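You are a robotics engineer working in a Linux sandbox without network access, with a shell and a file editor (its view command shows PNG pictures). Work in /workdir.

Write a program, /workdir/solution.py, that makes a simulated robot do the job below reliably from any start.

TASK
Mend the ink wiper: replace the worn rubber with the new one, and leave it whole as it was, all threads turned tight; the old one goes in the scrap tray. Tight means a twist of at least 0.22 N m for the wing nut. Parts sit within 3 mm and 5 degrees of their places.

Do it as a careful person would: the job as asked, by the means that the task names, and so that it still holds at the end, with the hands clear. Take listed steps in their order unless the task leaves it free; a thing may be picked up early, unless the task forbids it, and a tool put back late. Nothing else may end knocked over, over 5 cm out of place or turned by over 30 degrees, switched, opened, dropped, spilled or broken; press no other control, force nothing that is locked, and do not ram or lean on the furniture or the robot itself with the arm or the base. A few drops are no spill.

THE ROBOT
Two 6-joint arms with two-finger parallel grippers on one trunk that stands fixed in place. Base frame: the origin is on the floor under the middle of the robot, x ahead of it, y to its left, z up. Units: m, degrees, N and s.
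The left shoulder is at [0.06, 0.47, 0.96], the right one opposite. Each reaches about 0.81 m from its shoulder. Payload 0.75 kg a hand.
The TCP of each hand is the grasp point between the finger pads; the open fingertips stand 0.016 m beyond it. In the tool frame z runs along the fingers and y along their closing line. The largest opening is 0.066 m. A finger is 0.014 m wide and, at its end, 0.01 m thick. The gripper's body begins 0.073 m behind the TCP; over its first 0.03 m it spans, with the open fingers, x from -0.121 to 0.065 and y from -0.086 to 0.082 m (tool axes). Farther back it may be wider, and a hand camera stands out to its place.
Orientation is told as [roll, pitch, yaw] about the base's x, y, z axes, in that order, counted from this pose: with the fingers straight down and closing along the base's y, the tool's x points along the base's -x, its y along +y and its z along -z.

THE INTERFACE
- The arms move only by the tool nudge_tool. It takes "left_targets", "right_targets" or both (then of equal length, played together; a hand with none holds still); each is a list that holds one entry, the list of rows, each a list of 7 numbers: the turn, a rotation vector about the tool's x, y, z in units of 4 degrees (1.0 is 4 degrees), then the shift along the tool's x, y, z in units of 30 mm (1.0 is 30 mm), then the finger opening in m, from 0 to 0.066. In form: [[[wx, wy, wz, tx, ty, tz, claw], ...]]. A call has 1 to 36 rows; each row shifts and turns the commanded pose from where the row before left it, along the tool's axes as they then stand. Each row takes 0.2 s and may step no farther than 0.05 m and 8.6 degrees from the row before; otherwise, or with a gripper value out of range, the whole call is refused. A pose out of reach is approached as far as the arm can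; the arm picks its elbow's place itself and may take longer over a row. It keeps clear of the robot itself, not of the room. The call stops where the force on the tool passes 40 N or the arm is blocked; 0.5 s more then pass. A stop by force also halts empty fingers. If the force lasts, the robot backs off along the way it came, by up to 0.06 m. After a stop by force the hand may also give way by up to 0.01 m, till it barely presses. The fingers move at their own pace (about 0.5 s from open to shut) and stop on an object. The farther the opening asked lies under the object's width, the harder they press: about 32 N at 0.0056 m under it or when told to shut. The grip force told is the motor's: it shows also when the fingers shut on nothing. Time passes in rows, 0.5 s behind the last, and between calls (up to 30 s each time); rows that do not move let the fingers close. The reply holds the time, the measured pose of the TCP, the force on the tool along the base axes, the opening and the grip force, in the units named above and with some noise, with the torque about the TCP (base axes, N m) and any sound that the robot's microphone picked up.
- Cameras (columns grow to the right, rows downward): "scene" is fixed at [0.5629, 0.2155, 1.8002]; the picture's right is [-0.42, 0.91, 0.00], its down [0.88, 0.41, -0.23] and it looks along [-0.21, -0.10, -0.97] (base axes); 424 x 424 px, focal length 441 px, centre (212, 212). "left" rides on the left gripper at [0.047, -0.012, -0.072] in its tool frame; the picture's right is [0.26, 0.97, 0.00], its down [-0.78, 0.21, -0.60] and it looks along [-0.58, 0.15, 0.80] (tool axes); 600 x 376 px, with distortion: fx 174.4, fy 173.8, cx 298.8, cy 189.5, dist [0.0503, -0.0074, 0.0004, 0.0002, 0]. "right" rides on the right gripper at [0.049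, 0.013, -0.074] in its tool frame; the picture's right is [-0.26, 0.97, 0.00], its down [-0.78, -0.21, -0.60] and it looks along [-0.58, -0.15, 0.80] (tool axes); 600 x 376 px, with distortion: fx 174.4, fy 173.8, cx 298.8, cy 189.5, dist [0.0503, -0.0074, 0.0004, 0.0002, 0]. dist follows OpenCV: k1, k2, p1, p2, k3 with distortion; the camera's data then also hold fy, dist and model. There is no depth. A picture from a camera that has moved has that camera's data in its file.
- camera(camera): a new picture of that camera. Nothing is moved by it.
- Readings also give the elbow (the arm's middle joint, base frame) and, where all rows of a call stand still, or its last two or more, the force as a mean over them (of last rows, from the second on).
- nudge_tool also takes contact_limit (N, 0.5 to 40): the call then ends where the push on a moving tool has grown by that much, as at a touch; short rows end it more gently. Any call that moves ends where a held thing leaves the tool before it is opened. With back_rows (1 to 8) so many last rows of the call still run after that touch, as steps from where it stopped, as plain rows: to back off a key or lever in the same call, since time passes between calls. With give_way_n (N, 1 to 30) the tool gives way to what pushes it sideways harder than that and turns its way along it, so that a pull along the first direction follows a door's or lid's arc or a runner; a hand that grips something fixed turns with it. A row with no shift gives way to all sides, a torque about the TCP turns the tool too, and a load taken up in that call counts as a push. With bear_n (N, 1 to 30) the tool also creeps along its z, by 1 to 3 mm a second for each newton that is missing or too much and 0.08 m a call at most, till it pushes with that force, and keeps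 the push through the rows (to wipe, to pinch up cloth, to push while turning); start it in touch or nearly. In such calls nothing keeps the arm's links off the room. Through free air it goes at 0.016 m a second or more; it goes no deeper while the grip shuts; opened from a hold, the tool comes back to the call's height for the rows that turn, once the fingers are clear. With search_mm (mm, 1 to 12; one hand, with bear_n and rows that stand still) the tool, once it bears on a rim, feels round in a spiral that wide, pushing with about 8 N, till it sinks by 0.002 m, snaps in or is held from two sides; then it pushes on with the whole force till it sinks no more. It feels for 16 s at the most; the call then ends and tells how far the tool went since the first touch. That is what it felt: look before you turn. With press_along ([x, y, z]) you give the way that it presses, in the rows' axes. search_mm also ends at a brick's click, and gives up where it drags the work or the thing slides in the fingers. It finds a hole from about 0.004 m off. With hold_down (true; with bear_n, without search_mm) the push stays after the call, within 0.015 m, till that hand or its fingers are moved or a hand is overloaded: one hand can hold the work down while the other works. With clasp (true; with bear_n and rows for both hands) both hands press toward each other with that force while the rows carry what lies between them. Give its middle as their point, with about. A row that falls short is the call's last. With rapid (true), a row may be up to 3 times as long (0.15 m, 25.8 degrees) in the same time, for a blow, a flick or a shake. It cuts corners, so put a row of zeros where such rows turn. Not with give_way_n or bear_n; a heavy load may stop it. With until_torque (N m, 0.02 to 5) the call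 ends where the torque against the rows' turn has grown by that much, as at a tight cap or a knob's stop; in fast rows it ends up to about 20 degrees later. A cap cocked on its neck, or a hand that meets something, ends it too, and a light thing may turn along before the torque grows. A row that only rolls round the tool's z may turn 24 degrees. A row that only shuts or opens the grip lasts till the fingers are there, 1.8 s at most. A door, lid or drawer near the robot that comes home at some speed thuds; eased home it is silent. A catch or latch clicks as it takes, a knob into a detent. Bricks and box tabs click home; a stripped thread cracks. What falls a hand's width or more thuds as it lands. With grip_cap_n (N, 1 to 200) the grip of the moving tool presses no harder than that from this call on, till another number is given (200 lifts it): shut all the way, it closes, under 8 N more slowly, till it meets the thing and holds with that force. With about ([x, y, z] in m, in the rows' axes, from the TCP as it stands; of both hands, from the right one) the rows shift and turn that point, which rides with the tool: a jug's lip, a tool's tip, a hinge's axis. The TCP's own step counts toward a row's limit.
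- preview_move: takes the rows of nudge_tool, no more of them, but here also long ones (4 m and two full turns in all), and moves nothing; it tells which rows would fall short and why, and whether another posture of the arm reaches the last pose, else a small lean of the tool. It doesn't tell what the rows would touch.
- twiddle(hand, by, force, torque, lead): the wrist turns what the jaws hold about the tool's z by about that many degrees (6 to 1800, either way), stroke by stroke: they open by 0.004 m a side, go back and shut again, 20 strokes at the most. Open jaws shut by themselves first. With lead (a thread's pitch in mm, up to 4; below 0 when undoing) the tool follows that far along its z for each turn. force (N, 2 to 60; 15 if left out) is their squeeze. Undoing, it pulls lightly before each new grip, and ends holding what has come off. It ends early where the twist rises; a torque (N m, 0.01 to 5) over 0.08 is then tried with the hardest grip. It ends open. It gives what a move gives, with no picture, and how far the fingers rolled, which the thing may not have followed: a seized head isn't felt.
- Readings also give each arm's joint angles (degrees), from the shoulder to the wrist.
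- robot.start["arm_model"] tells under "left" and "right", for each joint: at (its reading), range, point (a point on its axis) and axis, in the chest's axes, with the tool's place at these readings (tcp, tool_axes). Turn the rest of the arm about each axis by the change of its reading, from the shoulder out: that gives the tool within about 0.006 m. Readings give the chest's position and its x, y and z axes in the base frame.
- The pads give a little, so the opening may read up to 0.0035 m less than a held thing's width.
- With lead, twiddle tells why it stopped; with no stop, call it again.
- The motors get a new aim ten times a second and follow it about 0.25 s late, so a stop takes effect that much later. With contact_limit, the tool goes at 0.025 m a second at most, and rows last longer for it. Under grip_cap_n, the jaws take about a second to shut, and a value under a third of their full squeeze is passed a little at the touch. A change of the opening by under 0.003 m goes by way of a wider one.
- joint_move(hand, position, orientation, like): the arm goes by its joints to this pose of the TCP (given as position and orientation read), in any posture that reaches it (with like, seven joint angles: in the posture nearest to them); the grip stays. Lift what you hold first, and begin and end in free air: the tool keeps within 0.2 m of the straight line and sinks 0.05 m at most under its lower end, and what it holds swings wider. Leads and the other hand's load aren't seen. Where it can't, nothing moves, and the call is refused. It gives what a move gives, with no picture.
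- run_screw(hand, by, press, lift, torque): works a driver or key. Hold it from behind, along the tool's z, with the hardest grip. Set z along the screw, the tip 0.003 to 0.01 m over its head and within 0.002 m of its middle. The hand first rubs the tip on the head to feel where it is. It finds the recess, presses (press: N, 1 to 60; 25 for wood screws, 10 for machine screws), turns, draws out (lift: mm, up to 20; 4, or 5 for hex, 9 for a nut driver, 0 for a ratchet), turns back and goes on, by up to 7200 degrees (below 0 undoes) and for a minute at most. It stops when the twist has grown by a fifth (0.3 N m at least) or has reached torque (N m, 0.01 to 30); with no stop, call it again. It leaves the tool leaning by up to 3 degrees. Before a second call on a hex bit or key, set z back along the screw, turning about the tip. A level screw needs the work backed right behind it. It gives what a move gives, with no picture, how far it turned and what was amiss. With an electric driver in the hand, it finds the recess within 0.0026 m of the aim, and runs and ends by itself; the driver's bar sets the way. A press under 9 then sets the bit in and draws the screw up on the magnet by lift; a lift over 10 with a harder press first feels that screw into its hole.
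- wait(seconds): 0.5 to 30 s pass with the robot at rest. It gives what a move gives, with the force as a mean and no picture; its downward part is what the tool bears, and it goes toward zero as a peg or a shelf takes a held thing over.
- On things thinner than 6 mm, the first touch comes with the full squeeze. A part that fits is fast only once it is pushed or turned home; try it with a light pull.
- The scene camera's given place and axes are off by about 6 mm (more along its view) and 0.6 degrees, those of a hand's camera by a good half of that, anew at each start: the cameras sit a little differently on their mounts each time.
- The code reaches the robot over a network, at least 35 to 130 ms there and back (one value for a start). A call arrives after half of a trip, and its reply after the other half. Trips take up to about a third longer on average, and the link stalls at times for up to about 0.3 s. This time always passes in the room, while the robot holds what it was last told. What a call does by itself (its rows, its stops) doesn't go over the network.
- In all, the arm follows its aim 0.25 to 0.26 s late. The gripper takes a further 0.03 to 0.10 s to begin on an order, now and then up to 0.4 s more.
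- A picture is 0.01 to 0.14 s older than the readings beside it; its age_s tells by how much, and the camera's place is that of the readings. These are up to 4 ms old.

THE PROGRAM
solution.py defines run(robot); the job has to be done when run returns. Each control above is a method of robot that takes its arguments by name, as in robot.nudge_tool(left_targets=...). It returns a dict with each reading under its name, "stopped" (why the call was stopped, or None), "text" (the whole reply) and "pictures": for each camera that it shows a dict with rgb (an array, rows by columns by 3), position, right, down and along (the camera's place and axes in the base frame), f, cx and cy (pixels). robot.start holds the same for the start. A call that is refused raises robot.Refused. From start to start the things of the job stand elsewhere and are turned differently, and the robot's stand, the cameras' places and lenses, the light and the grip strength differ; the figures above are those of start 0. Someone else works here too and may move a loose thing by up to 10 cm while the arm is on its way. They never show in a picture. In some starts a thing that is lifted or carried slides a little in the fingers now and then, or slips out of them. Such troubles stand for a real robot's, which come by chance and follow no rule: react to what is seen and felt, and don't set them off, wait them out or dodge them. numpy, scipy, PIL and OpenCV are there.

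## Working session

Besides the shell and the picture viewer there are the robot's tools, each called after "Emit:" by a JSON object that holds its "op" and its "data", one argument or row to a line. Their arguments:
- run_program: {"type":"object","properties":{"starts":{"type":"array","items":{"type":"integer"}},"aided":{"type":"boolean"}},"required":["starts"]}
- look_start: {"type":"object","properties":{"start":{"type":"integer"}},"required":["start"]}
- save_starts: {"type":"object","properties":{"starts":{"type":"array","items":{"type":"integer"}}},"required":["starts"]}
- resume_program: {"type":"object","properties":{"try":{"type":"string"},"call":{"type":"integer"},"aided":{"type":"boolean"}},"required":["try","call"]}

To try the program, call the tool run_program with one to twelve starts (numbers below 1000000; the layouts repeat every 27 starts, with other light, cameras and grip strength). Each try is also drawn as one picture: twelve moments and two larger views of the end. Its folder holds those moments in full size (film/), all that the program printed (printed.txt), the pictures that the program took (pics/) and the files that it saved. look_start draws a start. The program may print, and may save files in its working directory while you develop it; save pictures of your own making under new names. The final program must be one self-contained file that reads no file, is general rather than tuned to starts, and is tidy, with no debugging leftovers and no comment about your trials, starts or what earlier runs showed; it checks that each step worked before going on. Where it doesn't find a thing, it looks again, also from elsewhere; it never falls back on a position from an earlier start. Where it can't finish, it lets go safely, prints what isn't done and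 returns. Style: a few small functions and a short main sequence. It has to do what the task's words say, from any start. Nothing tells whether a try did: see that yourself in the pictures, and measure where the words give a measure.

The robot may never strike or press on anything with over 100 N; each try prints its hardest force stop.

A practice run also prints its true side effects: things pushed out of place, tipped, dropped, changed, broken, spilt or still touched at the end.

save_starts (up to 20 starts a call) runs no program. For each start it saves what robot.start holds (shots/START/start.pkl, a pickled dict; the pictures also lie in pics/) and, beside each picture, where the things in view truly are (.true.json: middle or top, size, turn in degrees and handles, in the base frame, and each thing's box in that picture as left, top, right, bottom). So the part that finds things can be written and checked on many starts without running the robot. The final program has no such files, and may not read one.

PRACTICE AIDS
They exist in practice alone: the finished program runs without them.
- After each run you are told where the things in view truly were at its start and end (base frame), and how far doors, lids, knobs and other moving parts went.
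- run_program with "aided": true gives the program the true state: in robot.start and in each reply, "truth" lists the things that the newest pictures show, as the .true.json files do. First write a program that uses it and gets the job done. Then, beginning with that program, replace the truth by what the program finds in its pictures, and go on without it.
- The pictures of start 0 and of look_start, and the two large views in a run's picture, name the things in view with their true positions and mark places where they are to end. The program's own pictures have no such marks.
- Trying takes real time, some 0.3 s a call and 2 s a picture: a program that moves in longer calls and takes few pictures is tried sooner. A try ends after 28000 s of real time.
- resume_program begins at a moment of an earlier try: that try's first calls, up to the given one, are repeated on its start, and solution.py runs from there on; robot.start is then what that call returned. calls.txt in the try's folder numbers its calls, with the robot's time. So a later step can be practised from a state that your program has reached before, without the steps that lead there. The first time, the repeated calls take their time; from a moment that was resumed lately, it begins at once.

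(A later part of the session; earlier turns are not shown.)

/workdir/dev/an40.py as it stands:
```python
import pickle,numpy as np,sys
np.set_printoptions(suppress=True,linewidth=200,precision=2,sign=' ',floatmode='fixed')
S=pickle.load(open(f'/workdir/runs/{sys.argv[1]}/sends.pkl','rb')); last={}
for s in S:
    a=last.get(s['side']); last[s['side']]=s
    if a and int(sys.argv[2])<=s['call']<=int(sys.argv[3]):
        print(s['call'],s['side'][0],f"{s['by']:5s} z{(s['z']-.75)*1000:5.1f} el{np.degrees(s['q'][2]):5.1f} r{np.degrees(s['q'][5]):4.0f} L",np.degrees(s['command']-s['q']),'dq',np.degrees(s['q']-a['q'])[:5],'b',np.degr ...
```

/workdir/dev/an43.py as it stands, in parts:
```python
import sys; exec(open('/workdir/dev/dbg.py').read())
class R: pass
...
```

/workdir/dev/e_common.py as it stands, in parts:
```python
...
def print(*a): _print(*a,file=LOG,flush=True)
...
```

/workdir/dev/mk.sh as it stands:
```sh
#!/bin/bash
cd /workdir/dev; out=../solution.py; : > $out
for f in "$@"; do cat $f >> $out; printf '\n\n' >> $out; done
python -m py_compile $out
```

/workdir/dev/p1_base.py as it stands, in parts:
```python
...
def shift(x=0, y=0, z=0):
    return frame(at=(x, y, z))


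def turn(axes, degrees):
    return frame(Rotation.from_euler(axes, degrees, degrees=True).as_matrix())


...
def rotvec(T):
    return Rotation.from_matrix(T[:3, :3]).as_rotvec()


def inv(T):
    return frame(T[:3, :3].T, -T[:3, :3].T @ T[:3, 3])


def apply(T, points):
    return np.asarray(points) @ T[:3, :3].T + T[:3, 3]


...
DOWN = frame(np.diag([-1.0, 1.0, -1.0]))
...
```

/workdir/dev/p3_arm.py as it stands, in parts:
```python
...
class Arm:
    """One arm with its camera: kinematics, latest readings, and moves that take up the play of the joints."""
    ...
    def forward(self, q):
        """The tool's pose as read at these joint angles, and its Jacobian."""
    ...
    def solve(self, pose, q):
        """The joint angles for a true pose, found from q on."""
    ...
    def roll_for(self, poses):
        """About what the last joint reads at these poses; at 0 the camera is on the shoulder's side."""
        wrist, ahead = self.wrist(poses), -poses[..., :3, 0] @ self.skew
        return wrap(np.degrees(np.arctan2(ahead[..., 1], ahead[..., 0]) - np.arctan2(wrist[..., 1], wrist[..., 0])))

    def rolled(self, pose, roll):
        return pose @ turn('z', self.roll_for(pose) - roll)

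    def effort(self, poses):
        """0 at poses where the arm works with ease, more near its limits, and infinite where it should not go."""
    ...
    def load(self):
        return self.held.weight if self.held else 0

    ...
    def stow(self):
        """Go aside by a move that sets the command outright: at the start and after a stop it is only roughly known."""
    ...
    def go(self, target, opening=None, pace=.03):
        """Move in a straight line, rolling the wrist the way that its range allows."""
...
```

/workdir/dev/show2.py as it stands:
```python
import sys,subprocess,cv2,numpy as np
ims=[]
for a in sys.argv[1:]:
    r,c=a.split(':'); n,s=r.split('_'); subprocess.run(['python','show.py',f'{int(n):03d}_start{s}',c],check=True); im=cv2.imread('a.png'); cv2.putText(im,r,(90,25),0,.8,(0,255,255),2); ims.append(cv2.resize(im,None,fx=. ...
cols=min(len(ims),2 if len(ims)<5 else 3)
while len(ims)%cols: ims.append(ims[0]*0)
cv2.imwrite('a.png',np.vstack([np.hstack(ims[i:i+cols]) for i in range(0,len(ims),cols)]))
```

Emit:
{"op": "resume_program", "data": {
  "try": "023_start8",
  "call": 254,
  "aided": true
}}

```text
start 8: the program ran to its end; ended at 598 s after 243 calls; force stops 0; side effects: none; picture: runs/024_start8/film.png
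truly, at the start (base frame, m): wiper handle middle [0.434, -0.041, 0.767], turned -48.0 degrees; new rubber middle [0.369, 0.295, 0.772], turned 89.0 degrees; clamp bar middle [0.417, -0.057, 0.772], turned -48.0 degrees; wing nut middle [0.38, -0.016, 0.785], turned -48.0 degrees; wing nut middle [0.454, -0.098, 0.785], turned -48.0 degrees; worn rubber middle [0.408, -0.065, 0.764], turned -48.0 degrees; tray top [0.338, -0.272, 0.754], turned -93.0 degrees; scrap tray middle [0.338, -0.272, 0.765], turned -93.0 degrees; spares board middle [0.342, 0.217, 0.759], turned -85.0 degrees; rubber band middle [0.409, -0.431, 0.751], turned -90.0 degrees; cord offcut middle [0.461, -0.432, 0.752]; jar lid middle [0.514, -0.476, 0.813], turned -90.0 degrees; pigment jar middle [0.514, -0.476, 0.784], turned -90.0 degrees; rubber band middle [0.439, -0.5, 0.755], turned -90.0 degrees; rubber band middle [0.438, -0.499, 0.751], turned -90.0 degrees; rubber band middle [0.432, -0.501, 0.752], turned -90.0 degrees
truly, at the end (base frame, m): wiper handle middle [0.432, -0.041, 0.767], turned -45.0 degrees; new rubber middle [0.369, 0.295, 0.772], turned 89.0 degrees; clamp bar middle [0.416, -0.058, 0.772], turned -45.0 degrees; wing nut middle [0.503, -0.222, 0.759], turned 48.0 degrees; wing nut middle [0.455, -0.097, 0.785], turned -45.0 degrees; worn rubber middle [0.408, -0.066, 0.764], turned -45.0 degrees; tray top [0.338, -0.272, 0.754], turned -93.0 degrees; spares board middle [0.342, 0.217, 0.759], turned -85.0 degrees; cardboard sheet middle [0.325, -0.59, 0.752], turned -90.0 degrees; bottle cap middle [0.504, -0.603, 0.89], turned -162.0 degrees; masking tape wad middle [0.382, -0.565, 0.758], turned -115.0 degrees; foam offcut middle [0.585, 0.244, 0.752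]; scrap tray middle [0.338, -0.272, 0.765], turned -93.0 degrees; rubber band middle [0.43, -0.505, 0.754], turned -90.0 degrees; rubber band middle [0.409, -0.431, 0.751], turned -90.0 degrees; rubber band middle [0.432, -0.501, 0.752], turned -90.0 degrees
start [385.2  17.6 839.8] [0.5, -1.6, -83.9] [54.1, 47.7, 0.0, 57.4, 0.4, 73.3, -29.9]
t: 308.8
left_position: [0.3852, 0.0176, 0.8398]
left_orientation: [0.5, -1.6, -83.9]
left_wrist_force: [6.1, -7.3, -0.1]
left_torque: [0.14, 0.08, 0.0]
left_width: 0.0458
left_gripper_force: 0.1
left_joint angles: [54.1, 47.7, 0.0, 57.4, 0.4, 73.3, -29.9]
left_elbow: [0.2142, 0.2552, 1.1205]
right_position: [0.2537, -0.5118, 1.0253]
right_orientation: [1.0, -4.5, -21.8]
right_wrist_force: [-0.1, 0.1, -0.4]
right_torque: [0.0, 0.03, 0.02]
right_width: 0.0657
right_gripper_force: 0.1
right_joint angles: [-12.5, -33.8, 0.0, 127.2, 0.3, 82.0, 9.2]
right_elbow: [-0.0524, -0.4467, 1.2436]
left joints allow a turn about the tool's z of: [140.0, -200.0]
chest position: [-0.0, -0.0001, 0.9598]
chest
pure [386.   17.6 845.3] [0.7, -1.7, -83.7] [54.1, 47.3, 0.0, 57.0, 0.2, 73.9, -29.7]
pure [386.9  16.7 846.9] [0.8, -2.0, -84.0] [54.1, 47.2, 0.0, 57.0, 0.3, 73.7, -30.0]
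tiny [382.   18.1 842.1] [0.7, -1.7, -83.5] [54.4, 46.8, 0.0, 58.7, 0.2, 72.7, -29.2]
tiny [376.9  18.6 841.4] [0.7, -1.7, -83.8] [54.9, 46.1, 0.0, 60.2, 0.2, 71.9, -29.0]
tri0.005 [377.   17.8 844.7] [0.8, -1.9, -83.8] [54.9, 45.8, 0.0, 60.1, 0.2, 72.0, -29.0]
tri0.02 [376.8  18.3 844.9] [0.8, -2.0, -83.8] [54.9, 45.6, 0.0, 60.4, 0.3, 71.9, -29.1]
tri0.1 [378.2  18.5 847.6] [0.9, -2.2, -83.9] [54.7, 45.4, 0.0, 60.3, 0.3, 72.0, -29.3]
still [377.6  18.2 846.5] [0.9, -2.2, -84.0] [54.8, 45.4, 0.0, 60.4, 0.3, 71.8, -29.3]
3mm in x by tiny [376.5  19.3 844.7] [0.8, -2.0, -84.0] [54.8, 45.4, 0.0, 60.9, 0.3, 71.6, -29.3]
```

```bash
cd /workdir/runs; for d in 02[23]_start*; do echo $d $(grep -B3 "comes_off" $d/log.txt | grep -o "wind.*z [0-9.]*\|comes_off -> [A-Za-z]*" | sed 's/wind.* z//;s/comes_off ->//'); done; grep -B14 -m1 -A22 "STOP" 023_start12/log.txt | cut -c1-180
```

```text
022_start0 32.5 True 32.7 True
022_start21
022_start8 32.5 True
023_start0 32.5 True 32.7 True
023_start12 32.4 True 32.4 True
023_start2 32.5 True 32.5 True
023_start21 32.3 True 32.5 True
023_start5 32.5 True
023_start8 32.5 True
 476 c379  locate wiper [ 0.2  1.5 -0.  -0.   0.7 -1.3] s0.90 n341 k2 d[0.19, 0.24, 0.43]
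 476 c379 leg right g0.0 [ 427.6 -351.4  758.  -172. ] True
 476 c379 take right worn rubber g0.0
 484 c381  locate wiper [-0.8  0.4  0.1  0.1 -1.1 -0.2] s0.84 n269 k2 d[0.13, 0.14, 0.26]
 486 c383  locate wiper [ 0.8 -0.6  0.4  0.3  0.4  0.2] s0.85 n240 k2 d[0.29, 0.09, 0.19]
 494 c392  creep 50.8>26.2 of 27.5  [ 1.1  1.2 -0.2] tilt0.4 b[0.19, 0.18]
 499 c398  creep 24.6>27.6 of 27.5  [-0.1  1.  -0.1] tilt0.6 b[0.02, 0.17]
 502 c401  closed w49.0 [  6.4 -12.7  18.1]
 510 c411  creep 28.1>58.0 of 57.1  [-0.5  1.1 -0.1] tilt0.3 b[-0.17, 0.04]
 510 c412  locate wiper [ 1.7 -4.5  0.   0.  -0.   1.8] s0.66 n46 k4 d[0.9, 0.31, 0.53]
 510 c412  regard [ 0.3  0.4 -0.1 -0.2 -0.3 -0.2] s0.98 n119 k3 d[0.92, 0.07, 0.22] rel [-1.1  2.6 40.  -0.7  0.2 -1.7] true [ 0.8  0.3 44.   0. ]t0
 510 c412 leg right g0.0 [ 427.6 -351.4  758.  -172. ] True
 510 c412 scrap right
 510 c412  leg right g0.0 [ 427.6 -351.4  758.  -172. ] True
 519 c413  STOP stopped in row 4 (right hand): the held thing left the tool; the commanded pose is now the measured one
 519 c413  TROUBLE the right arm was stopped: stopped in row 4 (right hand): the held thing left the tool; the commanded pose is now the measured one
 519 c413 free_hands
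 522 c417 survey wiper worn rubber
 530 c421  update worn rubber [ 385.6 -141.6  750.   -26.2] worn[ 368. -138.  754.]y-26.0t180
 530 c421 wiper_leg left g1.1 [-38.4  59.4   0.    0.    0.  -48. ]
 530 c421 examine wiper
 537 c423  locate wiper [-2.4  2.1 -1.4  0.6  0.3 -2. ] s0.89 n350 k2 d[0.2, 0.21, 0.39]
 537 c423 examine worn rubber
 539 c425  locate worn rubber [-2.7  0.3  0.8 -0.7 -0.2 -1.4] s0.94 n195 k4 d[0.37, 0.33, 0.45] [ 383.3 -140.1  750.8  -27.6] worn[ 368. -138.  754.]y-26.0t180
 539 c425  check_seat -> False [ -4.  -48.3   0.8  -0.7  -0.2  -0.8] true [ -6.1 -48.2   4.   -1. ]t180
 539 c425 leg right g0.0 [ 427.6 -351.4  758.  -172. ] True
 539 c425 take right worn rubber g0.0
 548 c427  locate worn rubber [0.7 0.6 0.6 0.2 0.  0.2] s0.96 n136 k4 d[1.1, 0.12, 0.48] [ 384.2 -139.9  751.4  -27.4] worn[ 368. -138.  754.]y-26.0t180
 550 c429  locate worn rubber [-0.9  0.7 -0.   0.2  0.   0.1] s0.96 n132 k4 d[0.99, 0.12, 0.29] [ 383.7 -138.9  751.3  -27.3] worn[ 368. -138.  754.]y-26.0t180
 560 c440  creep 41.9>19.2 of 18.9  [0.2 0.1 0.1] tilt0.7 b[0.1, 0.04]
 562 c442  closed w49.0 [  6.6 -11.9  17.2]
 565 c446  creep 18.6>29.5 of 28.6  [-0.5 -0.6 -0. ] tilt0.2 b[-0.14, 0.07]
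 565 c447  regard [-0.3 -0.5  0.3 -0.3  0.  -0.1] s0.96 n115 k3 d[0.89, 0.07, 0.22] rel [ -4.6 -46.9  12.   -0.4  -0.2  -0.4] true [ -6.1 -48.2  15.   -1. ]t180
 565 c447 leg right g0.0 [ 427.6 -351.4  758.  -172. ] True
 565 c447 scrap right
 565 c447  leg right g0.0 [ 427.6 -351.4  758.  -172. ] True
 577 c449  STOP stopped in row 18 (right hand): the held thing left the tool; the commanded pose is now the measured one
```

```bash
cd /workdir/runs; sed -n '/===== fit new/,$p' 023_start2/log.txt | cut -c1-180 | head -36
```

```text
 647 c540 ===== fit new rubber
 647 c540 survey wiper new rubber
 653 c543  missing scrap tray
 653 c543 examine new rubber
 657 c545  locate new rubber [ 0.6  1.8 -0.6 -0.7 -0.7 -0.4] s1.00 n212 k4 d[0.11, 0.14, 0.47] [439.5 404.7 749.7 179.7] new[427. 430. 754.]y180.0t0
 657 c545  check_seat -> False [-436.7   72.1   -0.3    0.3    2.1  -92.6] true [-437.    53.4    4.   -91. ]t0
 657 c545 leg left g0.0 [385.1 -34.5 760.  -87.7] True
 657 c545 take left new rubber g0.0
 661 c547  locate new rubber [ 0.8 -0.8 -0.3  0.3 -0.   0.3] s1.00 n174 k4 d[0.17, 0.12, 0.5] [ 438.7  405.5  749.5 -180. ] new[427. 430. 754.]y180.0t0
 663 c549  locate new rubber [ 0.8 -0.7  0.1 -0.2  0.1  0.3] s1.00 n171 k4 d[0.14, 0.08, 0.33] [ 437.9  406.2  749.6 -179.7] new[427. 430. 754.]y180.0t0
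 672 c559  creep 38.9>22.2 of 17.1 TOUCH [-0.8 -0.1  0.3] tilt0.3 b[0.2, -0.75]
 672 c559  TROUBLE the fingers met something over the new rubber
 672 c559 free_hands
 678 c567  creep 22.6>46.7 of 46.6  [-1.  -0.2  0. ] tilt0.0 b[0.16, -0.72]
 681 c570 survey wiper new rubber
 685 c573  missing scrap tray
 685 c573 examine new rubber
 689 c575  locate new rubber [-1.6  0.9  0.1  0.  -0.1 -0.4] s1.00 n212 k4 d[0.11, 0.14, 0.48] [439.4 405.3 749.7 179.9] new[427. 430. 754.]y180.0t0
 689 c575  check_seat -> False [-437.2   72.1   -0.3    0.4    2.   -92.4] true [-437.    53.4    4.   -91. ]t0
 689 c575 leg left g0.0 [385.1 -34.5 760.  -87.7] True
 689 c575 take left new rubber g0.0
 693 c577  locate new rubber [ 0.7 -0.3 -0.   0.2 -0.   0.2] s1.00 n177 k4 d[0.17, 0.12, 0.48] [ 438.7  405.6  749.7 -179.9] new[427. 430. 754.]y180.0t0
 696 c579  locate new rubber [ 0.9 -0.5 -0.2 -0.3  0.1  0.2] s1.00 n172 k4 d[0.14, 0.09, 0.33] [ 437.8  406.1  749.5 -179.7] new[427. 430. 754.]y180.0t0
 701 c585  creep 38.7>22.5 of 17.0 TOUCH [-1.4 -0.2 -0.1] tilt0.2 b[0.08, -0.59]
 701 c585  TROUBLE the fingers met something over the new rubber
 701 c585 free_hands
 708 c593  creep 22.7>46.8 of 46.7  [-0.6 -0.6 -0.2] tilt0.1 b[0.02, -0.54]
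 711 c596 survey wiper new rubber
 715 c599  missing scrap tray
 715 c599 examine new rubber
 718 c601  locate new rubber [-2.   1.3  0.4  0.  -0.  -0.4] s1.00 n212 k4 d[0.1, 0.14, 0.49] [439.8 404.8 749.9 179.9] new[427. 430. 754.]y180.0t0
 718 c601  check_seat -> False [-436.8   72.4   -0.1    0.3    2.1  -92.4] true [-437.    53.4    4.   -91. ]t0
 718 c601 leg left g0.0 [385.1 -34.5 760.  -87.7] True
 718 c601 take left new rubber g0.0
 723 c603  locate new rubber [ 1.2 -0.8 -0.5  0.3 -0.1  0.2] s1.00 n175 k4 d[0.17, 0.12, 0.49] [ 438.6  405.7  749.4 -179.9] new[427. 430. 754.]y180.0t0
 725 c605  locate new rubber [ 0.9 -0.6  0.  -0.2  0.1  0.2] s1.00 n171 k4 d[0.14, 0.09, 0.33] [ 437.6  406.3  749.4 -179.7] new[427. 430. 754.]y180.0t0
```

```bash
cd /workdir/dev; python show2.py 23_2:545 23_2:549 23_12:412 23_12:447; sed -n '/c449  STOP/,$p' ../runs/023_start12/log.txt | cut -c1-170 | grep -v "locate wiper" | head -70
```

```text
 577 c449  STOP stopped in row 18 (right hand): the held thing left the tool; the commanded pose is now the measured one
 577 c449  TROUBLE the right arm was stopped: stopped in row 18 (right hand): the held thing left the tool; the commanded pose is now the measured one
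 577 c449 free_hands
 580 c453 survey wiper worn rubber
 584 c456  update worn rubber [ 428.8 -275.6  750.  -100. ] worn[ 393. -256.  780.]y-102.0t170
 584 c456  update wing nut0 [406.1 -88.2 750.  109.5] wing[ 412. -213.  760.]y5.0t1 wing[ 339. -213.  759.]y4.0t0
 584 c456 examine worn rubber
 588 c458  locate worn rubber [ -2.2 -16.   28.    3.2 -10.1  -0.6] s0.94 n198 k4 d[0.21, 0.07, 0.33] [ 413.4 -270.7  778.  -100.2] worn[ 392. -255.  780.]y-100.0t170
 588 c458  check_seat -> False [  81.7 -151.2   28.    -3.7  -10.7  -73.5] true [  76.  -152.7   30.   -75. ]t170
 588 c458 leg right g0.0 [ 427.6 -351.4  758.  -172. ] True
 588 c458 take right worn rubber g0.0
 594 c460  locate worn rubber [-0.2 -1.2  0.4 -1.6 -0.9  0. ] s0.94 n149 k4 d[0.14, 0.12, 0.35] [ 412.2 -270.2  778.2 -100.3] worn[ 392. -255.  780.]y-100.0t170
 596 c462  locate worn rubber [-1.3  0.6 -0.3  0.   0.4  0.1] s0.95 n131 k4 d[0.96, 0.08, 0.44] [ 413.1 -269.1  777.6 -100.3] worn[ 392. -255.  780.]y-100.0t170
 604 c471  creep 69.0>45.5 of 45.8  [-0.  -0.2 -0.1] tilt0.6 b[0.03, -0.19]
 606 c473  closed w48.9 [  6.4 -11.8  17.4]
 609 c477  creep 45.5>56.0 of 55.5  [-0.8  0.   0.1] tilt0.1 b[-0.09, -0.13]
 609 c478  regard [-0.3  0.   0.3  0.  -0.1  0.1] s0.95 n113 k3 d[0.93, 0.07, 0.22] rel [  81.  -149.    38.4   -5.4  -10.2  -73.6] true [  76.4 -153.6   41.   -75. ]t170
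 609 c478 leg right g0.0 [ 427.6 -351.4  758.  -172. ] True
 609 c478 scrap right
 609 c478  leg right g0.0 [ 427.6 -351.4  758.  -172. ] True
 619 c481  locate scrap tray [ 3.7 -0.5  1.1  0.1  0.  -0.3] s0.53 n78 k4 d[1.67, 0.22, 0.39] [ 422.2 -340.   751.1 -172.3] scrap[ 416. -328.  765.]y-81.0t0
 619 c481  regard [ 0.   0.1  1.1 -0.1 -0.8  0.2] s0.96 n114 k3 d[0.97, 0.07, 0.23] rel [ 132.7 -216.3   89.6   -0.9   -0.3 -145.1] true [ 125.3 -221.7   93.  -146. ]t179
 619 c481  leg right g0.0 [ 423.8 -351.4  758.  -172.3] True
 632 c491  creep 60.8>23.6 of 23.7  [ 1.1  0.4 -0.1] tilt0.2 b[-0.1, 0.09]
 632 c491  release lead 0.44 T 0.01 F [0.2, 0.1, 1.0] w 0.0489
 637 c497  creep 23.6>39.7 of 39.6  [-0.1  0.8  0.1] tilt0.2 b[-0.06, 0.03]
 638 c499  locate worn rubber [ 1.9  1.3  0.7  1.3 -0.6 -0.3] s0.95 n131 k4 d[1.16, 0.12, 0.52] [ 421.  -353.4  754.7 -172.5] worn[ 411. -329.  758.]y-171.0t180
 638 c499 ===== fit new rubber
 638 c499 survey wiper new rubber
 643 c502  update wing nut0 [ 422.3 -226.8  750.  -176.2] wing[ 411. -213.  759.]y4.0t0 wing[ 339. -213.  759.]y4.0t0
 643 c502  missing scrap tray
 643 c502 examine new rubber
 654 c509  calibrate -> True
 658 c512  locate new rubber [  2.5  -4.4  -6.  -23.5   0.5  -2.2] s1.00 n212 k4 d[0.16, 0.17, 0.3] [290.3 102.7 756.   88.4] new[288. 116. 764.]y91.0t24
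 658 c512  check_seat -> False [-196.5  126.5    6.   -14.8  -23.8  114.6] true [-196.5  131.6   14.   116. ]t24
 658 c512 leg right g0.4 [408.6 -98.9 760.  -26.8] True
 658 c512 take right new rubber g0.4
 671 c515  locate new rubber [-1.6  0.2  0.3 -1.4  2.9  0.7] s1.00 n152 k4 d[0.18, 0.13, 0.33] [290.  101.1 756.1  88.3] new[288. 116. 764.]y91.0t24
 674 c517  locate new rubber [2.  0.9 1.1 0.2 0.2 0.1] s1.00 n161 k4 d[0.17, 0.07, 0.24] [288.7 103.1 756.7  88.3] new[288. 116. 764.]y91.0t24
 687 c533  TROUBLE something holds the right hand back
 687 c533 free_hands
 694 c542  creep 38.4>62.7 of 62.4  [ 2.7  0.6 -0.3] tilt2.1 b[2.22, 0.32]
 696 c543 survey wiper new rubber
 702 c546  missing scrap tray
 702 c546 examine new rubber
 707 c548  locate new rubber [-0.2 -1.  -1.5  0.3 -3.1 -0.8] s1.00 n212 k4 d[0.16, 0.13, 0.32] [290.3 102.8 755.7  88.2] new[288. 116. 764.]y91.0t24
 707 c548  check_seat -> False [-196.6  126.7    5.7  -15.2  -24.7  114.5] true [-196.5  131.6   14.   116. ]t24
 707 c548 leg right g0.4 [408.6 -98.9 760.  -26.8] True
 707 c548 take right new rubber g0.4
 720 c551  locate new rubber [-2.5 -0.5  0.2 -0.8  3.1  0.8] s1.00 n156 k4 d[0.18, 0.14, 0.36] [290.6 100.4 756.1  88.2] new[288. 116. 764.]y91.0t24
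 723 c553  locate new rubber [2.2 1.4 0.9 0.5 0.1 0.1] s1.00 n170 k4 d[0.17, 0.09, 0.27] [289.  102.6 756.2  88.3] new[288. 116. 764.]y91.0t24
 739 c572  TROUBLE something holds the right hand back
 739 c572 free_hands
 746 c581  creep 33.0>59.5 of 57.0  [3.5 2.6 0.1] tilt2.5 b[4.71, 0.68]
 748 c582 survey wiper new rubber
 753 c585  missing scrap tray
 753 c585 examine new rubber
 758 c587  locate new rubber [-0.  -1.  -0.7  0.3 -3.2 -0.8] s1.00 n212 k4 d[0.15, 0.13, 0.33] [290.2 102.5 756.   88.3] new[288. 116. 764.]y91.0t24
 758 c587  check_seat -> False [-196.5  126.4    6.   -15.2  -24.7  114.5] true [-196.5  131.6   14.   116. ]t24
 758 c587 leg right g0.4 [408.6 -98.9 760.  -26.8] True
 758 c587 take right new rubber g0.4
 772 c590  locate new rubber [-1.6 -0.   0.1  0.5  2.7  0.7] s1.00 n169 k4 d[0.2, 0.17, 0.34] [290.2 101.  756.1  88.4] new[288. 116. 764.]y91.0t24
 774 c592  locate new rubber [ 1.8  0.8  0.5 -0.9  0.1  0.1] s1.00 n172 k4 d[0.18, 0.08, 0.25] [289.2 102.8 756.1  88.4] new[288. 116. 764.]y91.0t24
 785 c604  creep 51.7>27.9 of 28.3  [3.2 6.9 0.1] tilt7.0 b[5.17, 0.95]
 790 c611  creep 23.4>30.3 of 28.3  [ 3.7  3.8 -0.1] tilt11.5 b[4.96, 0.78]
 799 c621  closed w49.5 [-18.3   3.6  21.1]
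 803 c626  creep 24.7>35.1 of 34.7  [1.7 3.3 0.2] tilt1.3 b[4.73, 0.6]
 803 c627  regard [ 0. -0. -0.  0.  0.  0.] s0.27 n43 k3 d[1.93, 0.55, 1.22] rel [-203.2  113.2   13.9  -19.1  -18.5  114.6] true [-212.8  119.4   21.   112. ]t10
 803 c627  TROUBLE the new rubber does not sit in the fingers as it should
 803 c627 free_hands
```

View /workdir/dev/a.png

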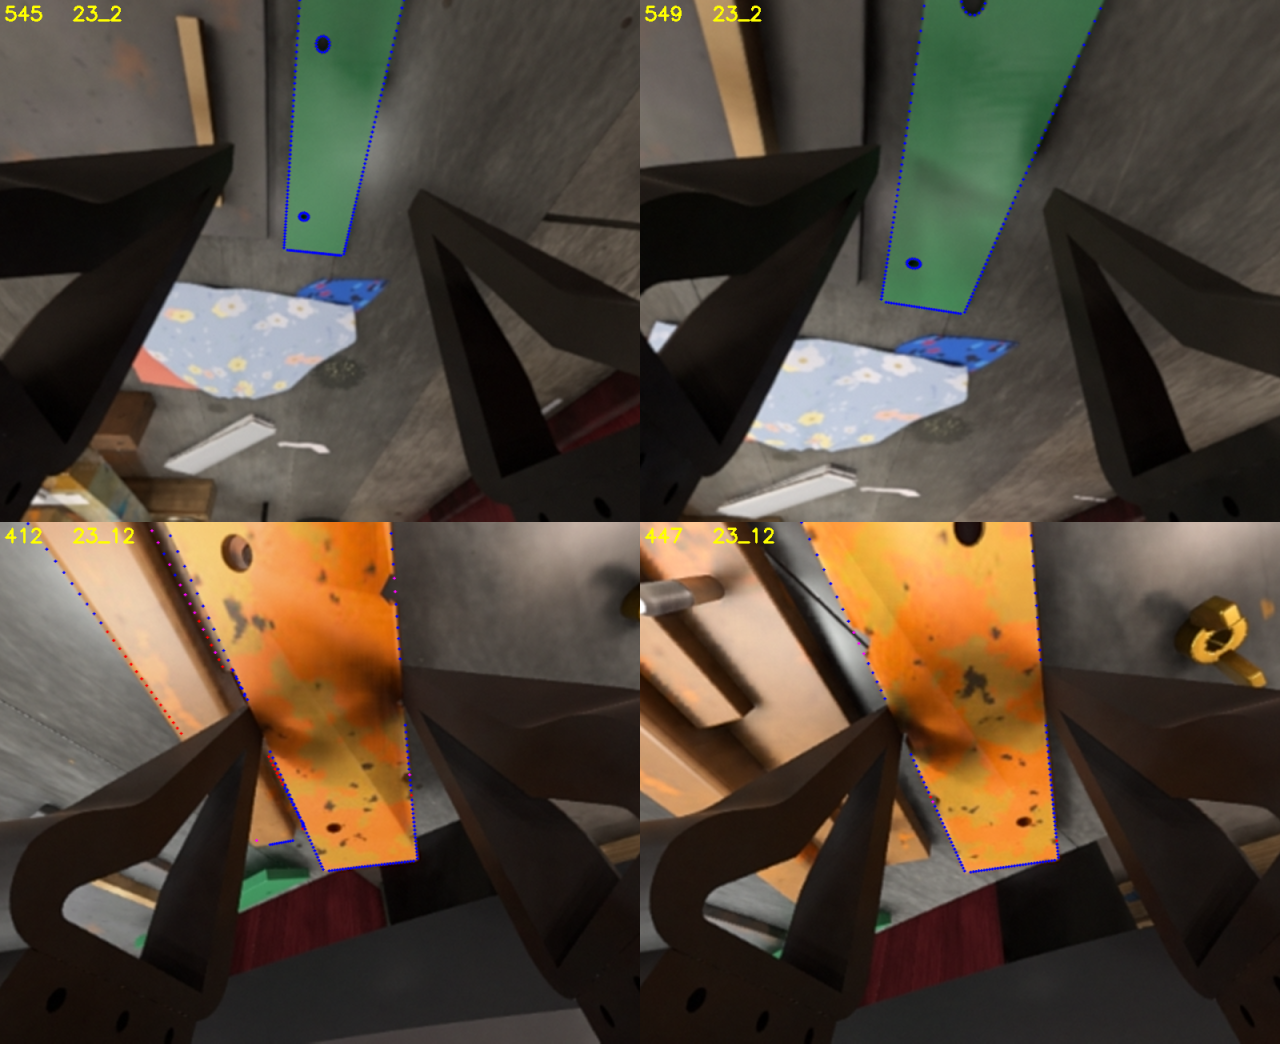

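```bash
cd /workdir/dev; python an40.py 023_start12 512 533 | cut -c1-150 | sed -n '1,8p;14p;20p'; python - <<'E'
import pickle,numpy as np
S=pickle.load(open('/workdir/runs/023_start12/sends.pkl','rb'))
for s in S:
    if s['call'] in (514,516,525,533): print(s['call'],np.degrees(s['q']).round(1))
E
sed -n '/===== put_by new/,/===== put_by wing/p' ../runs/023_start2/log.txt | cut -c1-170 | grep -v "locate wiper\|creep"; grep "update" ../runs/023_start2/log.txt | cut -c1-150 | head -5; ls ../runs/023_start12/film
```

```text
513 l go    z270.1 el125.6 r   6 L [ 0.63  0.09 -0.91  0.21 -0.06 -0.37] dq [ 76.21 -48.35  20.52  -0.54  28.00] b [-0.04 -0.28] F -2.6 -1.9 -2.7
514 r go    z 87.6 el 60.1 r  17 L [ 0.09 -0.55 -0.90 -0.05  0.24  0.23] dq [ 85.56  80.94 -66.57 -21.53 -31.11] b [ 0.10 -0.05] F -2.2 -9.1 0.6
516 r go    z 52.0 el 58.5 r  14 L [ 0.17 -0.30 -1.00 -0.41  0.03 -0.08] dq [ 0.85  4.56 -1.61 -3.47  0.08] b [ 0.19 -0.10] F -2.9 -9.5 0.5
518 r steer z 52.2 el 58.4 r  13 L [ 0.25 -1.29 -0.44  0.06 -0.31 -0.06] dq [ 0.02  0.10 -0.13 -0.06 -0.57] b [ 0.16 -0.07] F 0.4 1.0 0.1
519 r steer z 52.4 el 58.5 r  13 L [ 0.27 -1.19 -0.59 -0.04 -0.07  0.22] dq [ 0.04 -0.05  0.06  0.04 -0.13] b [ 0.17 -0.08] F -0.6 0.4 0.0
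520 r steer z 52.1 el 58.5 r  14 L [ 0.25 -1.23 -0.54 -0.10  0.01 -0.20] dq [ 0.01  0.01 -0.02  0.10  0.27] b [ 0.17 -0.08] F 0.5 0.5 -0.9
521 r steer z 52.2 el 58.5 r  14 L [ 0.20 -1.20 -0.57  0.01 -0.35 -0.40] dq [ 0.03 -0.02  0.02 -0.01 -0.04] b [ 0.18 -0.08] F -0.7 -3.3 0.7
522 r steer z 51.7 el 58.5 r  13 L [ 0.16 -0.33 -0.26 -0.02 -0.23 -0.07] dq [ 0.03  0.09  0.02 -0.19 -0.59] b [ 0.23 -0.09] F 1.0 1.1 2.3
528 r steer z 40.1 el 59.2 r  13 L [-0.24  0.62 -0.32 -0.52 -0.81 -0.81] dq [-0.00 -0.00  0.05 -0.01 -0.04] b [ 0.85 -0.22] F 0.0 1.1 2.2
514 [ 74.3  48.6  60.1 -21.5  53.4  16.7]
516 [ 75.1  53.1  58.5 -25.   53.4  13.6]
525 [ 75.2  54.   59.3 -25.5  51.2  12.8]
533 [ 75.2  54.2  59.2 -25.5  51.1  12.7]
  11 c5   ===== put_by new rubber
  11 c5   survey wiper new rubber
  11 c6   examine new rubber
  22 c13   calibrate -> True
  25 c16   locate new rubber [ -2.1  -4.2  -7.5 -11.4   0.3  -2. ] s0.99 n278 k4 d[0.1, 0.2, 0.36] [534.1 140.2 754.5 177.2] new[527. 165. 761.]y179.0t13
  25 c16   check_seat -> False [-145.4    1.4    4.5  -10.     6.6  -65.7] true [-144.4    5.2   11.   -67. ]t13
  25 c16  leg left g2.4 [404.7 480.  750.  -90. ] False
  25 c16  take left new rubber g2.4
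  30 c18   locate new rubber [ 0.8 -0.2 -0.6 -1.5 -0.4 -0.1] s1.00 n177 k4 d[0.18, 0.12, 0.35] [533.4 140.6 753.9 176.8] new[527. 165. 761.]y179.0t13
  32 c20   locate new rubber [ 0.1 -0.4 -0.5 -0.2  0.   0.1] s1.00 n173 k4 d[0.14, 0.07, 0.26] [533.3 141.1 753.5 176.9] new[527. 165. 761.]y179.0t13
  54 c46   closed w49.6 [  8.2 -14.   18.9]
  58 c52   regard [-1.  -0.2  2.4  0.1  0.2  0.2] s0.97 n151 k3 d[0.12, 0.06, 0.21] rel [-146.     0.3   16.8  -11.9    7.1  -65.4] true [-144.4    5.2   24.   -67. ]t13
  58 c52  leg left g0.0 [438.2 408.5 750.  180. ] False
  58 c52  lay left 
  69 c59   release lead 0.37 T 0.0 F [-7.7, 0.8, 15.5] w 0.0496
  76 c67   locate new rubber [-1.9  1.7  0.4 -0.5  2.2  0.2] s1.00 n192 k4 d[0.14, 0.12, 0.39] [ 440.1  406.5  750.4 -179.9] new[427. 430. 754.]y180.0t0
  76 c67  ===== put_by wing nut0
  11 c5    update wiper [ 469.1   10.2  750.  -116. ] 
  11 c5    update scrap tray [ 485.7 -194.   750.  -172. ] scrap[ 481. -182.  765.]y-81.0t0
  11 c5    update new rubber [ 532.  136.  762. -180.] new[527. 165. 761.]y179.0t13
  11 c5    update spares board [432.  264.1 750.  -88. ] spares[432. 280. 759.]y-89.0t0
00_0s.png
01_25s.png
02_70s.png
03_104s.png
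04_152s.png
05_232s.png
06_323s.png
07_471s.png
08_530s.png
09_616s.png
10_739s.png
11_827s.png
```

View /workdir/runs/023_start12/film.png

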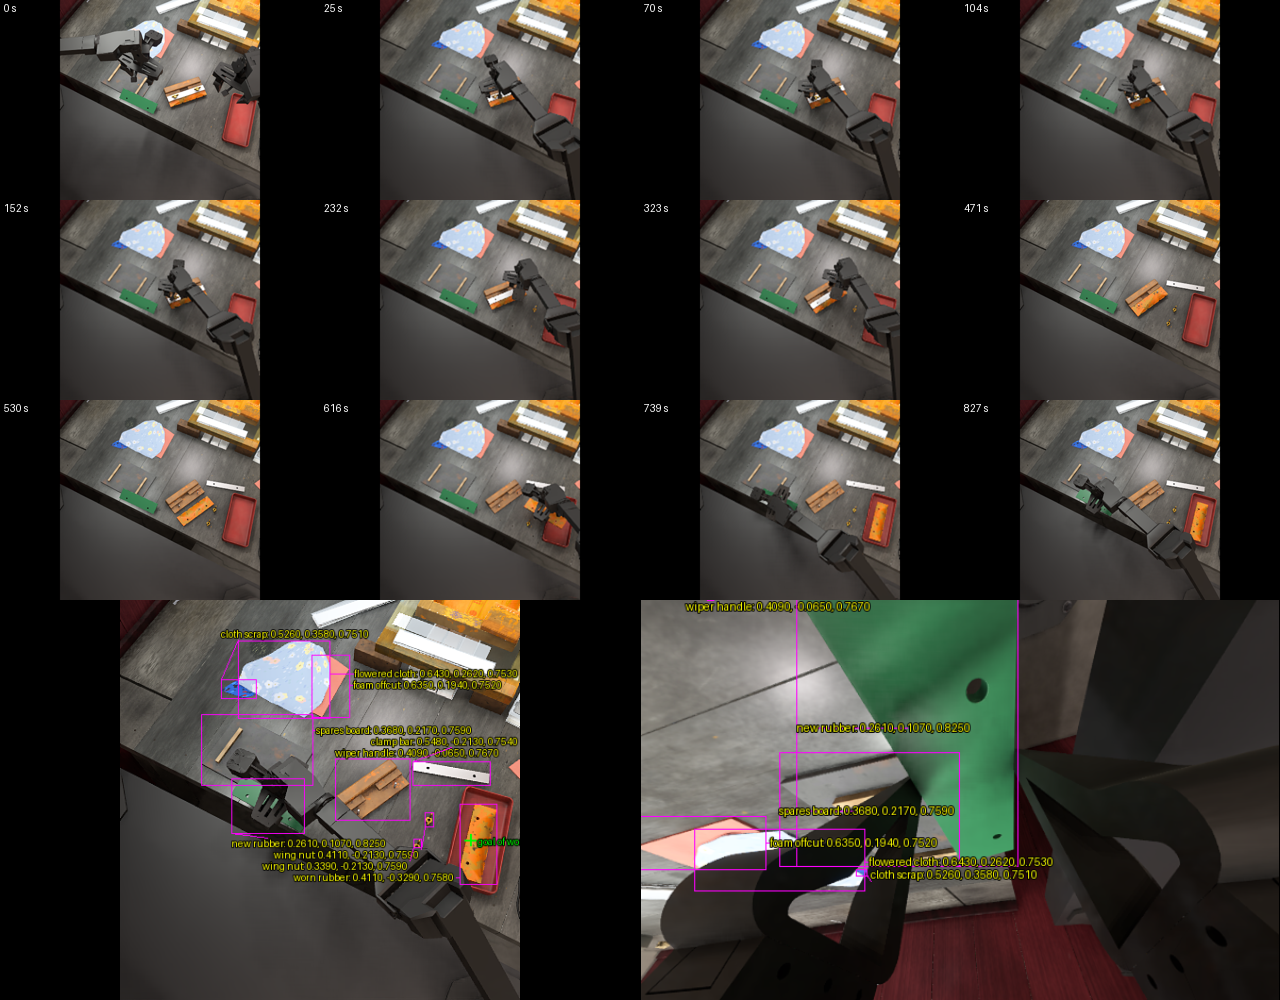

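```bash
cd /workdir/dev; cat > e17.py <<'E'
import pickle,re
def run(robot):
    np.set_printoptions(suppress=True,linewidth=200,precision=2)
    arms=[Arm(robot,s) for s in('left','right')]
    for a in arms: a.go(a.aside,pace=.04); a.stow()
    arm=arms[1]; arm.go(arm.rolled(shift(.4,-.1,.86)@DOWN,0)); out=[]; rng=np.random.default_rng(0); shown=set()
    C=arm.forward(arm.command)[0]
    while len(out)<700:
        P=shift(rng.uniform(.2,.42),rng.uniform(-.35,.22),rng.uniform(.765,.85))@turn('xy',(rng.uniform(-28,28),rng.uniform(-30,15)))@DOWN
        P=arm.rolled(P,rng.uniform(-160,160))
        if np.isinf(arm.effort(P)): continue
        try: q=arm.solve(P,np.r_[arm.q[:5],np.radians(arm.roll_for(P))])
        except Trouble: continue
        roll=-arm.roll_for(P); mid=P@turn('z',-roll); mid=arm.rolled(P,0); rows=[]
        for A,B in ((C,mid),(mid,P)):
            s=inv(A)@B; rows.append([*(np.degrees(rotvec(s))/4).tolist(),*(s[:3,3]/.03).tolist(),.06])
        t=robot.preview_move(right_targets=[rows])['text']; out.append((P,q,t))
        key=re.sub(r'[-0-9.]+','',t)[:150]
        if key not in shown and len(shown)<5: shown.add(key); print(t[:330].replace('\n',' | '))
    pickle.dump(out,open('prev.pkl','wb'))
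E
./mk.sh p1_base.py p2_vision.py p2b_fingers.py p2c_nut.py p3_arm.py e17.py
```

```text
(no output)
```

Emit:
{"op": "run_program", "data": {
  "starts": [12],
  "aided": true
}}

```text
start 12: the program ran to its end; ended at 67 s after 705 calls; force stops 0; side effects: none; picture: runs/025_start12/film.png
truly, at the start (base frame, m): wiper handle middle [0.435, -0.047, 0.767], turned -43.0 degrees; new rubber middle [0.288, 0.116, 0.764], turned 91.0 degrees; clamp bar middle [0.42, -0.064, 0.772], turned -43.0 degrees; wing nut middle [0.379, -0.027, 0.785], turned -43.0 degrees; wing nut middle [0.46, -0.101, 0.785], turned -43.0 degrees; worn rubber middle [0.412, -0.073, 0.764], turned -43.0 degrees; tray top [0.416, -0.328, 0.754], turned -81.0 degrees; scrap tray middle [0.416, -0.328, 0.765], turned -81.0 degrees; spares board middle [0.368, 0.217, 0.759], turned -93.0 degrees; rubber band middle [0.459, -0.481, 0.751], turned -90.0 degrees; cord offcut middle [0.511, -0.482, 0.752]
truly, at the end (base frame, m): wiper handle middle [0.435, -0.047, 0.767], turned -43.0 degrees; new rubber middle [0.288, 0.116, 0.764], turned 91.0 degrees; clamp bar middle [0.42, -0.064, 0.772], turned -43.0 degrees; wing nut middle [0.379, -0.027, 0.785], turned -43.0 degrees; wing nut middle [0.46, -0.101, 0.785], turned -43.0 degrees; worn rubber middle [0.412, -0.073, 0.764], turned -43.0 degrees; tray top [0.416, -0.328, 0.754], turned -81.0 degrees; scrap tray middle [0.416, -0.328, 0.765], turned -81.0 degrees; spares board middle [0.368, 0.217, 0.759], turned -93.0 degrees; foam offcut middle [0.635, 0.194, 0.752]; rubber band middle [0.459, -0.481, 0.751], turned -90.0 degrees; plastic sleeve middle [0.798, -0.074, 0.84]; sleeve block middle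 [0.799, -0.074, 0.832], turned -88.0 degrees; plastic sleeve middle [0.799, -0.074, 0.84]; sleeve block middle [0.8, -0.075, 0.837], turned -88.0 degrees; cloth scrap middle [0.526, 0.358, 0.751]
every row is in reach
right hand would fall short: row 1, 2 (row 1: the arm would meet the robot's body; short by 0.059 m and 9.0 degrees; no clear posture reaches the last pose from here)
right hand would fall short: row 2 (row 2: the arm would meet the robot's body; short by 0.0 m and 6.0 degrees; no clear posture reaches the last pose from here; it does with the tool turned by [-15.0, 26.0, 2.0] degrees about the base axes)
right hand would fall short: row 1, 2 (row 1: the arm would meet the robot's body; short by 0.009 m and 2.0 degrees; another posture of the arm reaches the last pose)
right hand would fall short: row 2 (row 2: the arm would meet the robot's body; short by 0.0 m and 70.0 degrees; another posture of the arm reaches the last pose)
```

```bash
cd /workdir/dev; cat > an44.py <<'E'
exec(open('/workdir/dev/dbg.py').read())
import re,collections
D=pickle.load(open('/workdir/runs/025_start12/prev.pkl','rb'))
print(collections.Counter(re.sub(r'[-0-9.]+','',t)[:80] for _,_,t in D))
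ok=np.array(['every row' in t for _,_,t in D]); P=np.array([d[0] for d in D]); print(ok.mean())
# points along the hand
for name,pt in (('tcp',(0,0,0)),('wrist',(0,0,-.2)),('mid',(0,0,-.1))):
    W=np.array([apply(p,pt) for p in P]); print(name,'bad x max',np.sort(W[~ok,0])[-5:].round(3),'ok x min',np.sort(W[ok,0])[:5].round(3))
im=np.full((700,1400,3),255,np.uint8)
for k,pt in enumerate(((0,0,-.2),(0,0,-.1))):
  for p,o,(_,_,t) in zip(P,ok,D):
    w=apply(p,pt); cv2.circle(im,(int(350-w[1]*800)+700*k,int(650-w[0]*1200)),4,(0,160,0) if o else (0,0,255) if 'row 1' in t else (255,0,255),-1)
  for x in (.1,.2,.3,.4): cv2.line(im,(700*k,int(650-x*1200)),(700*k+690,int(650-x*1200)),(200,200,200)); cv2.putText(im,str(x),(700*k,int(650-x*1200)),0,.5,0)
  for y in (-.4,-.2,0,.2): cv2.line(im,(int(350-y*800)+700*k,0),(int(350-y*800)+700*k,700),(200,200,200)); cv2.putText(im,str(y),(int(350-y*800)+700*k,690),0,.5,0)
cv2.imwrite('a.png',im)
E
python an44.py
```

```text
Counter({'every row is in reach': 529, "right hand would fall short: row ,  (row : the arm would meet the robot's body; ": 151, "right hand would fall short: row  (row : the arm would meet the robot's body; sh": 15, 'right hand would fall short: row  (row : joint  at its end ( is at the shoulder)': 5})
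0.7557142857142857
tcp bad x max [0.31 0.32 0.35 0.36 0.38] ok x min [0.22 0.22 0.22 0.22 0.22]
wrist bad x max [0.26 0.26 0.26 0.28 0.3 ] ok x min [0.17 0.18 0.18 0.18 0.18]
mid bad x max [0.27 0.28 0.3  0.32 0.34] ok x min [0.2  0.21 0.21 0.21 0.21]
```

View /workdir/dev/a.png

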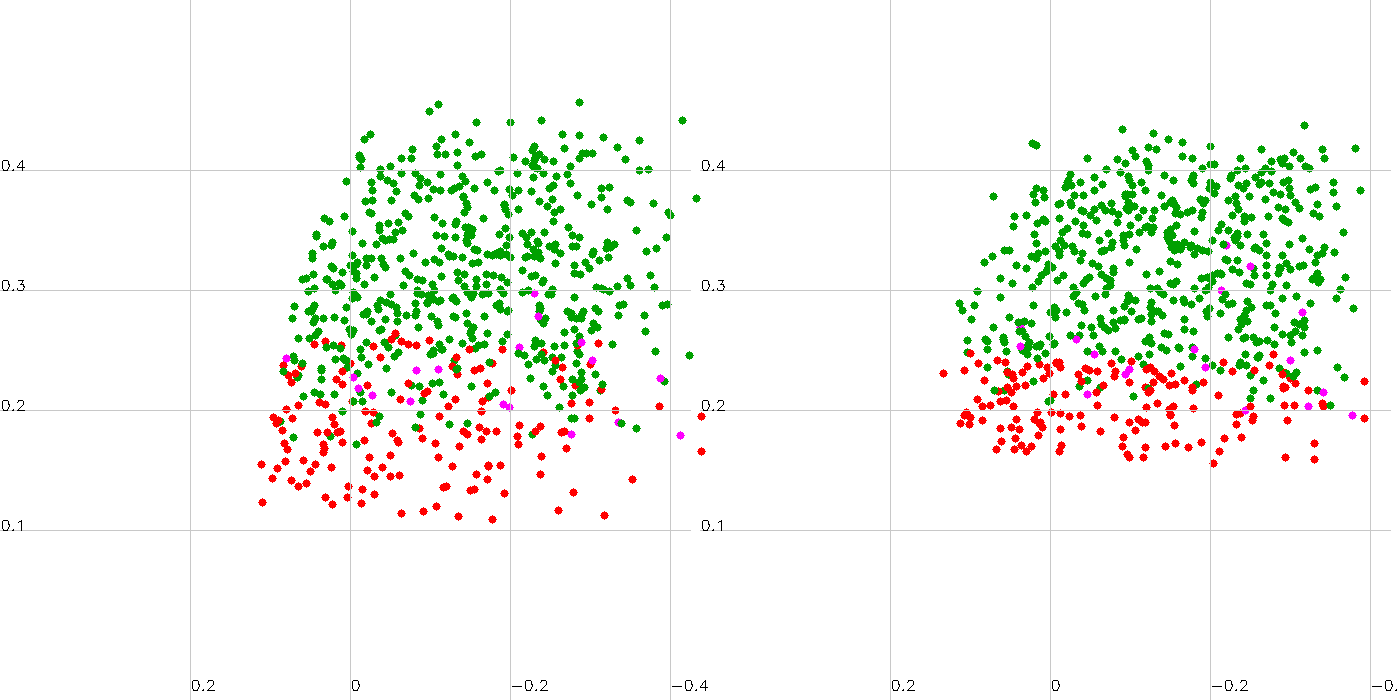

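```bash
cd /workdir/dev; cat >> an44.py <<'E'
body=np.array(['body' in t for _,_,t in D]); row1=np.array(['row 1' in t for _,_,t in D]); Q=np.degrees([d[1] for d in D])
print('limit',Q[~ok&~body].round(0)); print('ok q4 range',Q[ok,4].min(),Q[ok,4].max(),'q3',Q[ok,3].min(),Q[ok,3].max(),'q1',Q[ok,1].min(),Q[ok,1].max())
print([t[40:150] for (_,_,t),o,b in zip(D,ok,body) if not o and not b][:2])
use=ok|(body&~row1)
for name,pts in (('corners',list(product((-.121,.065),(-.086,.086),[-.073]))),('cross',[(-.121,0,-.09),(.065,0,-.09),(0,.086,-.09),(0,-.086,-.09)]),('mid',[(0,0,-.09)]),('cross+wrist',[(-.121,0,-.09),(.065,0,-.09),(0,.086,-.09),(0,-.086,-.09),(0,.07,-.2),(0,-.07,-.2),(.07,0,-.2),(-.07,0,-.2)])):
    m=np.array([apply(p,pts)[:,0].min() for p in P]); print(name,'bad',np.sort(m[use&~ok])[-8:]*1000,'ok',np.sort(m[ok])[:3]*1000)
    m=np.array([min(apply(p,pts)[:,0].min(),apply(p@turn('z',q[5]),pts)[:,0].min()) for p,q in zip(P,Q)]); print('    both: bad',np.sort(m[body])[-8:]*1000,'ok',np.sort(m[ok])[:8]*1000)
E
python an44.py | tail -n +6
```

```text
limit [[  45.   25.  124.  -49.   16. -187.]
 [  53.   15.  127.  -50.   32. -187.]
 [  62.   21.  131.  -80.   20. -200.]
 [  47.   22.  128.  -54.   30. -199.]
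 [  43.   13.  143.  -64.   23. -192.]]
ok q4 range 13.42091943234437 100.23576630413251 q3 -61.28462977244657 132.34226534506922 q1 -17.856446728502437 65.6789773146289
['2: joint 6 at its end (1 is at the shoulder); short by 0.002 m and 8.0 degrees; another posture of the arm rea', '2: joint 6 at its end (1 is at the shoulder); short by 0.002 m and 9.0 degrees; another posture of the arm rea']
corners bad [108.98 114.94 134.25 136.35 138.18 151.61 159.5  160.1 ] ok [68.59 88.62 89.52]
    both: bad [151.61 153.29 155.55 156.91 159.26 159.5  160.1  164.6 ] ok [ 68.59  88.62  89.52  97.22  99.96 100.1  100.21 102.49]
cross bad [147.93 149.91 156.89 158.46 159.18 163.72 168.03 176.89] ok [106.01 108.11 112.49]
    both: bad [165.5  165.74 166.56 167.55 167.85 170.48 175.47 181.39] ok [106.01 108.11 112.49 113.18 126.07 128.87 130.52 130.91]
mid bad [229.11 233.37 238.59 239.89 249.55 253.81 263.33 272.55] ok [205.72 209.58 210.63]
    both: bad [243.52 245.03 249.55 250.12 251.79 253.81 263.33 272.55] ok [205.72 209.58 210.63 210.98 211.11 213.48 219.43 219.68]
cross+wrist bad [144.43 147.93 149.91 151.16 159.18 163.72 166.92 173.07] ok [106.01 108.11 112.49]
    both: bad [159.18 160.77 161.65 163.72 166.56 167.55 167.85 170.48] ok [105.93 106.01 108.11 112.49 112.84 113.18 114.49 115.64]
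```

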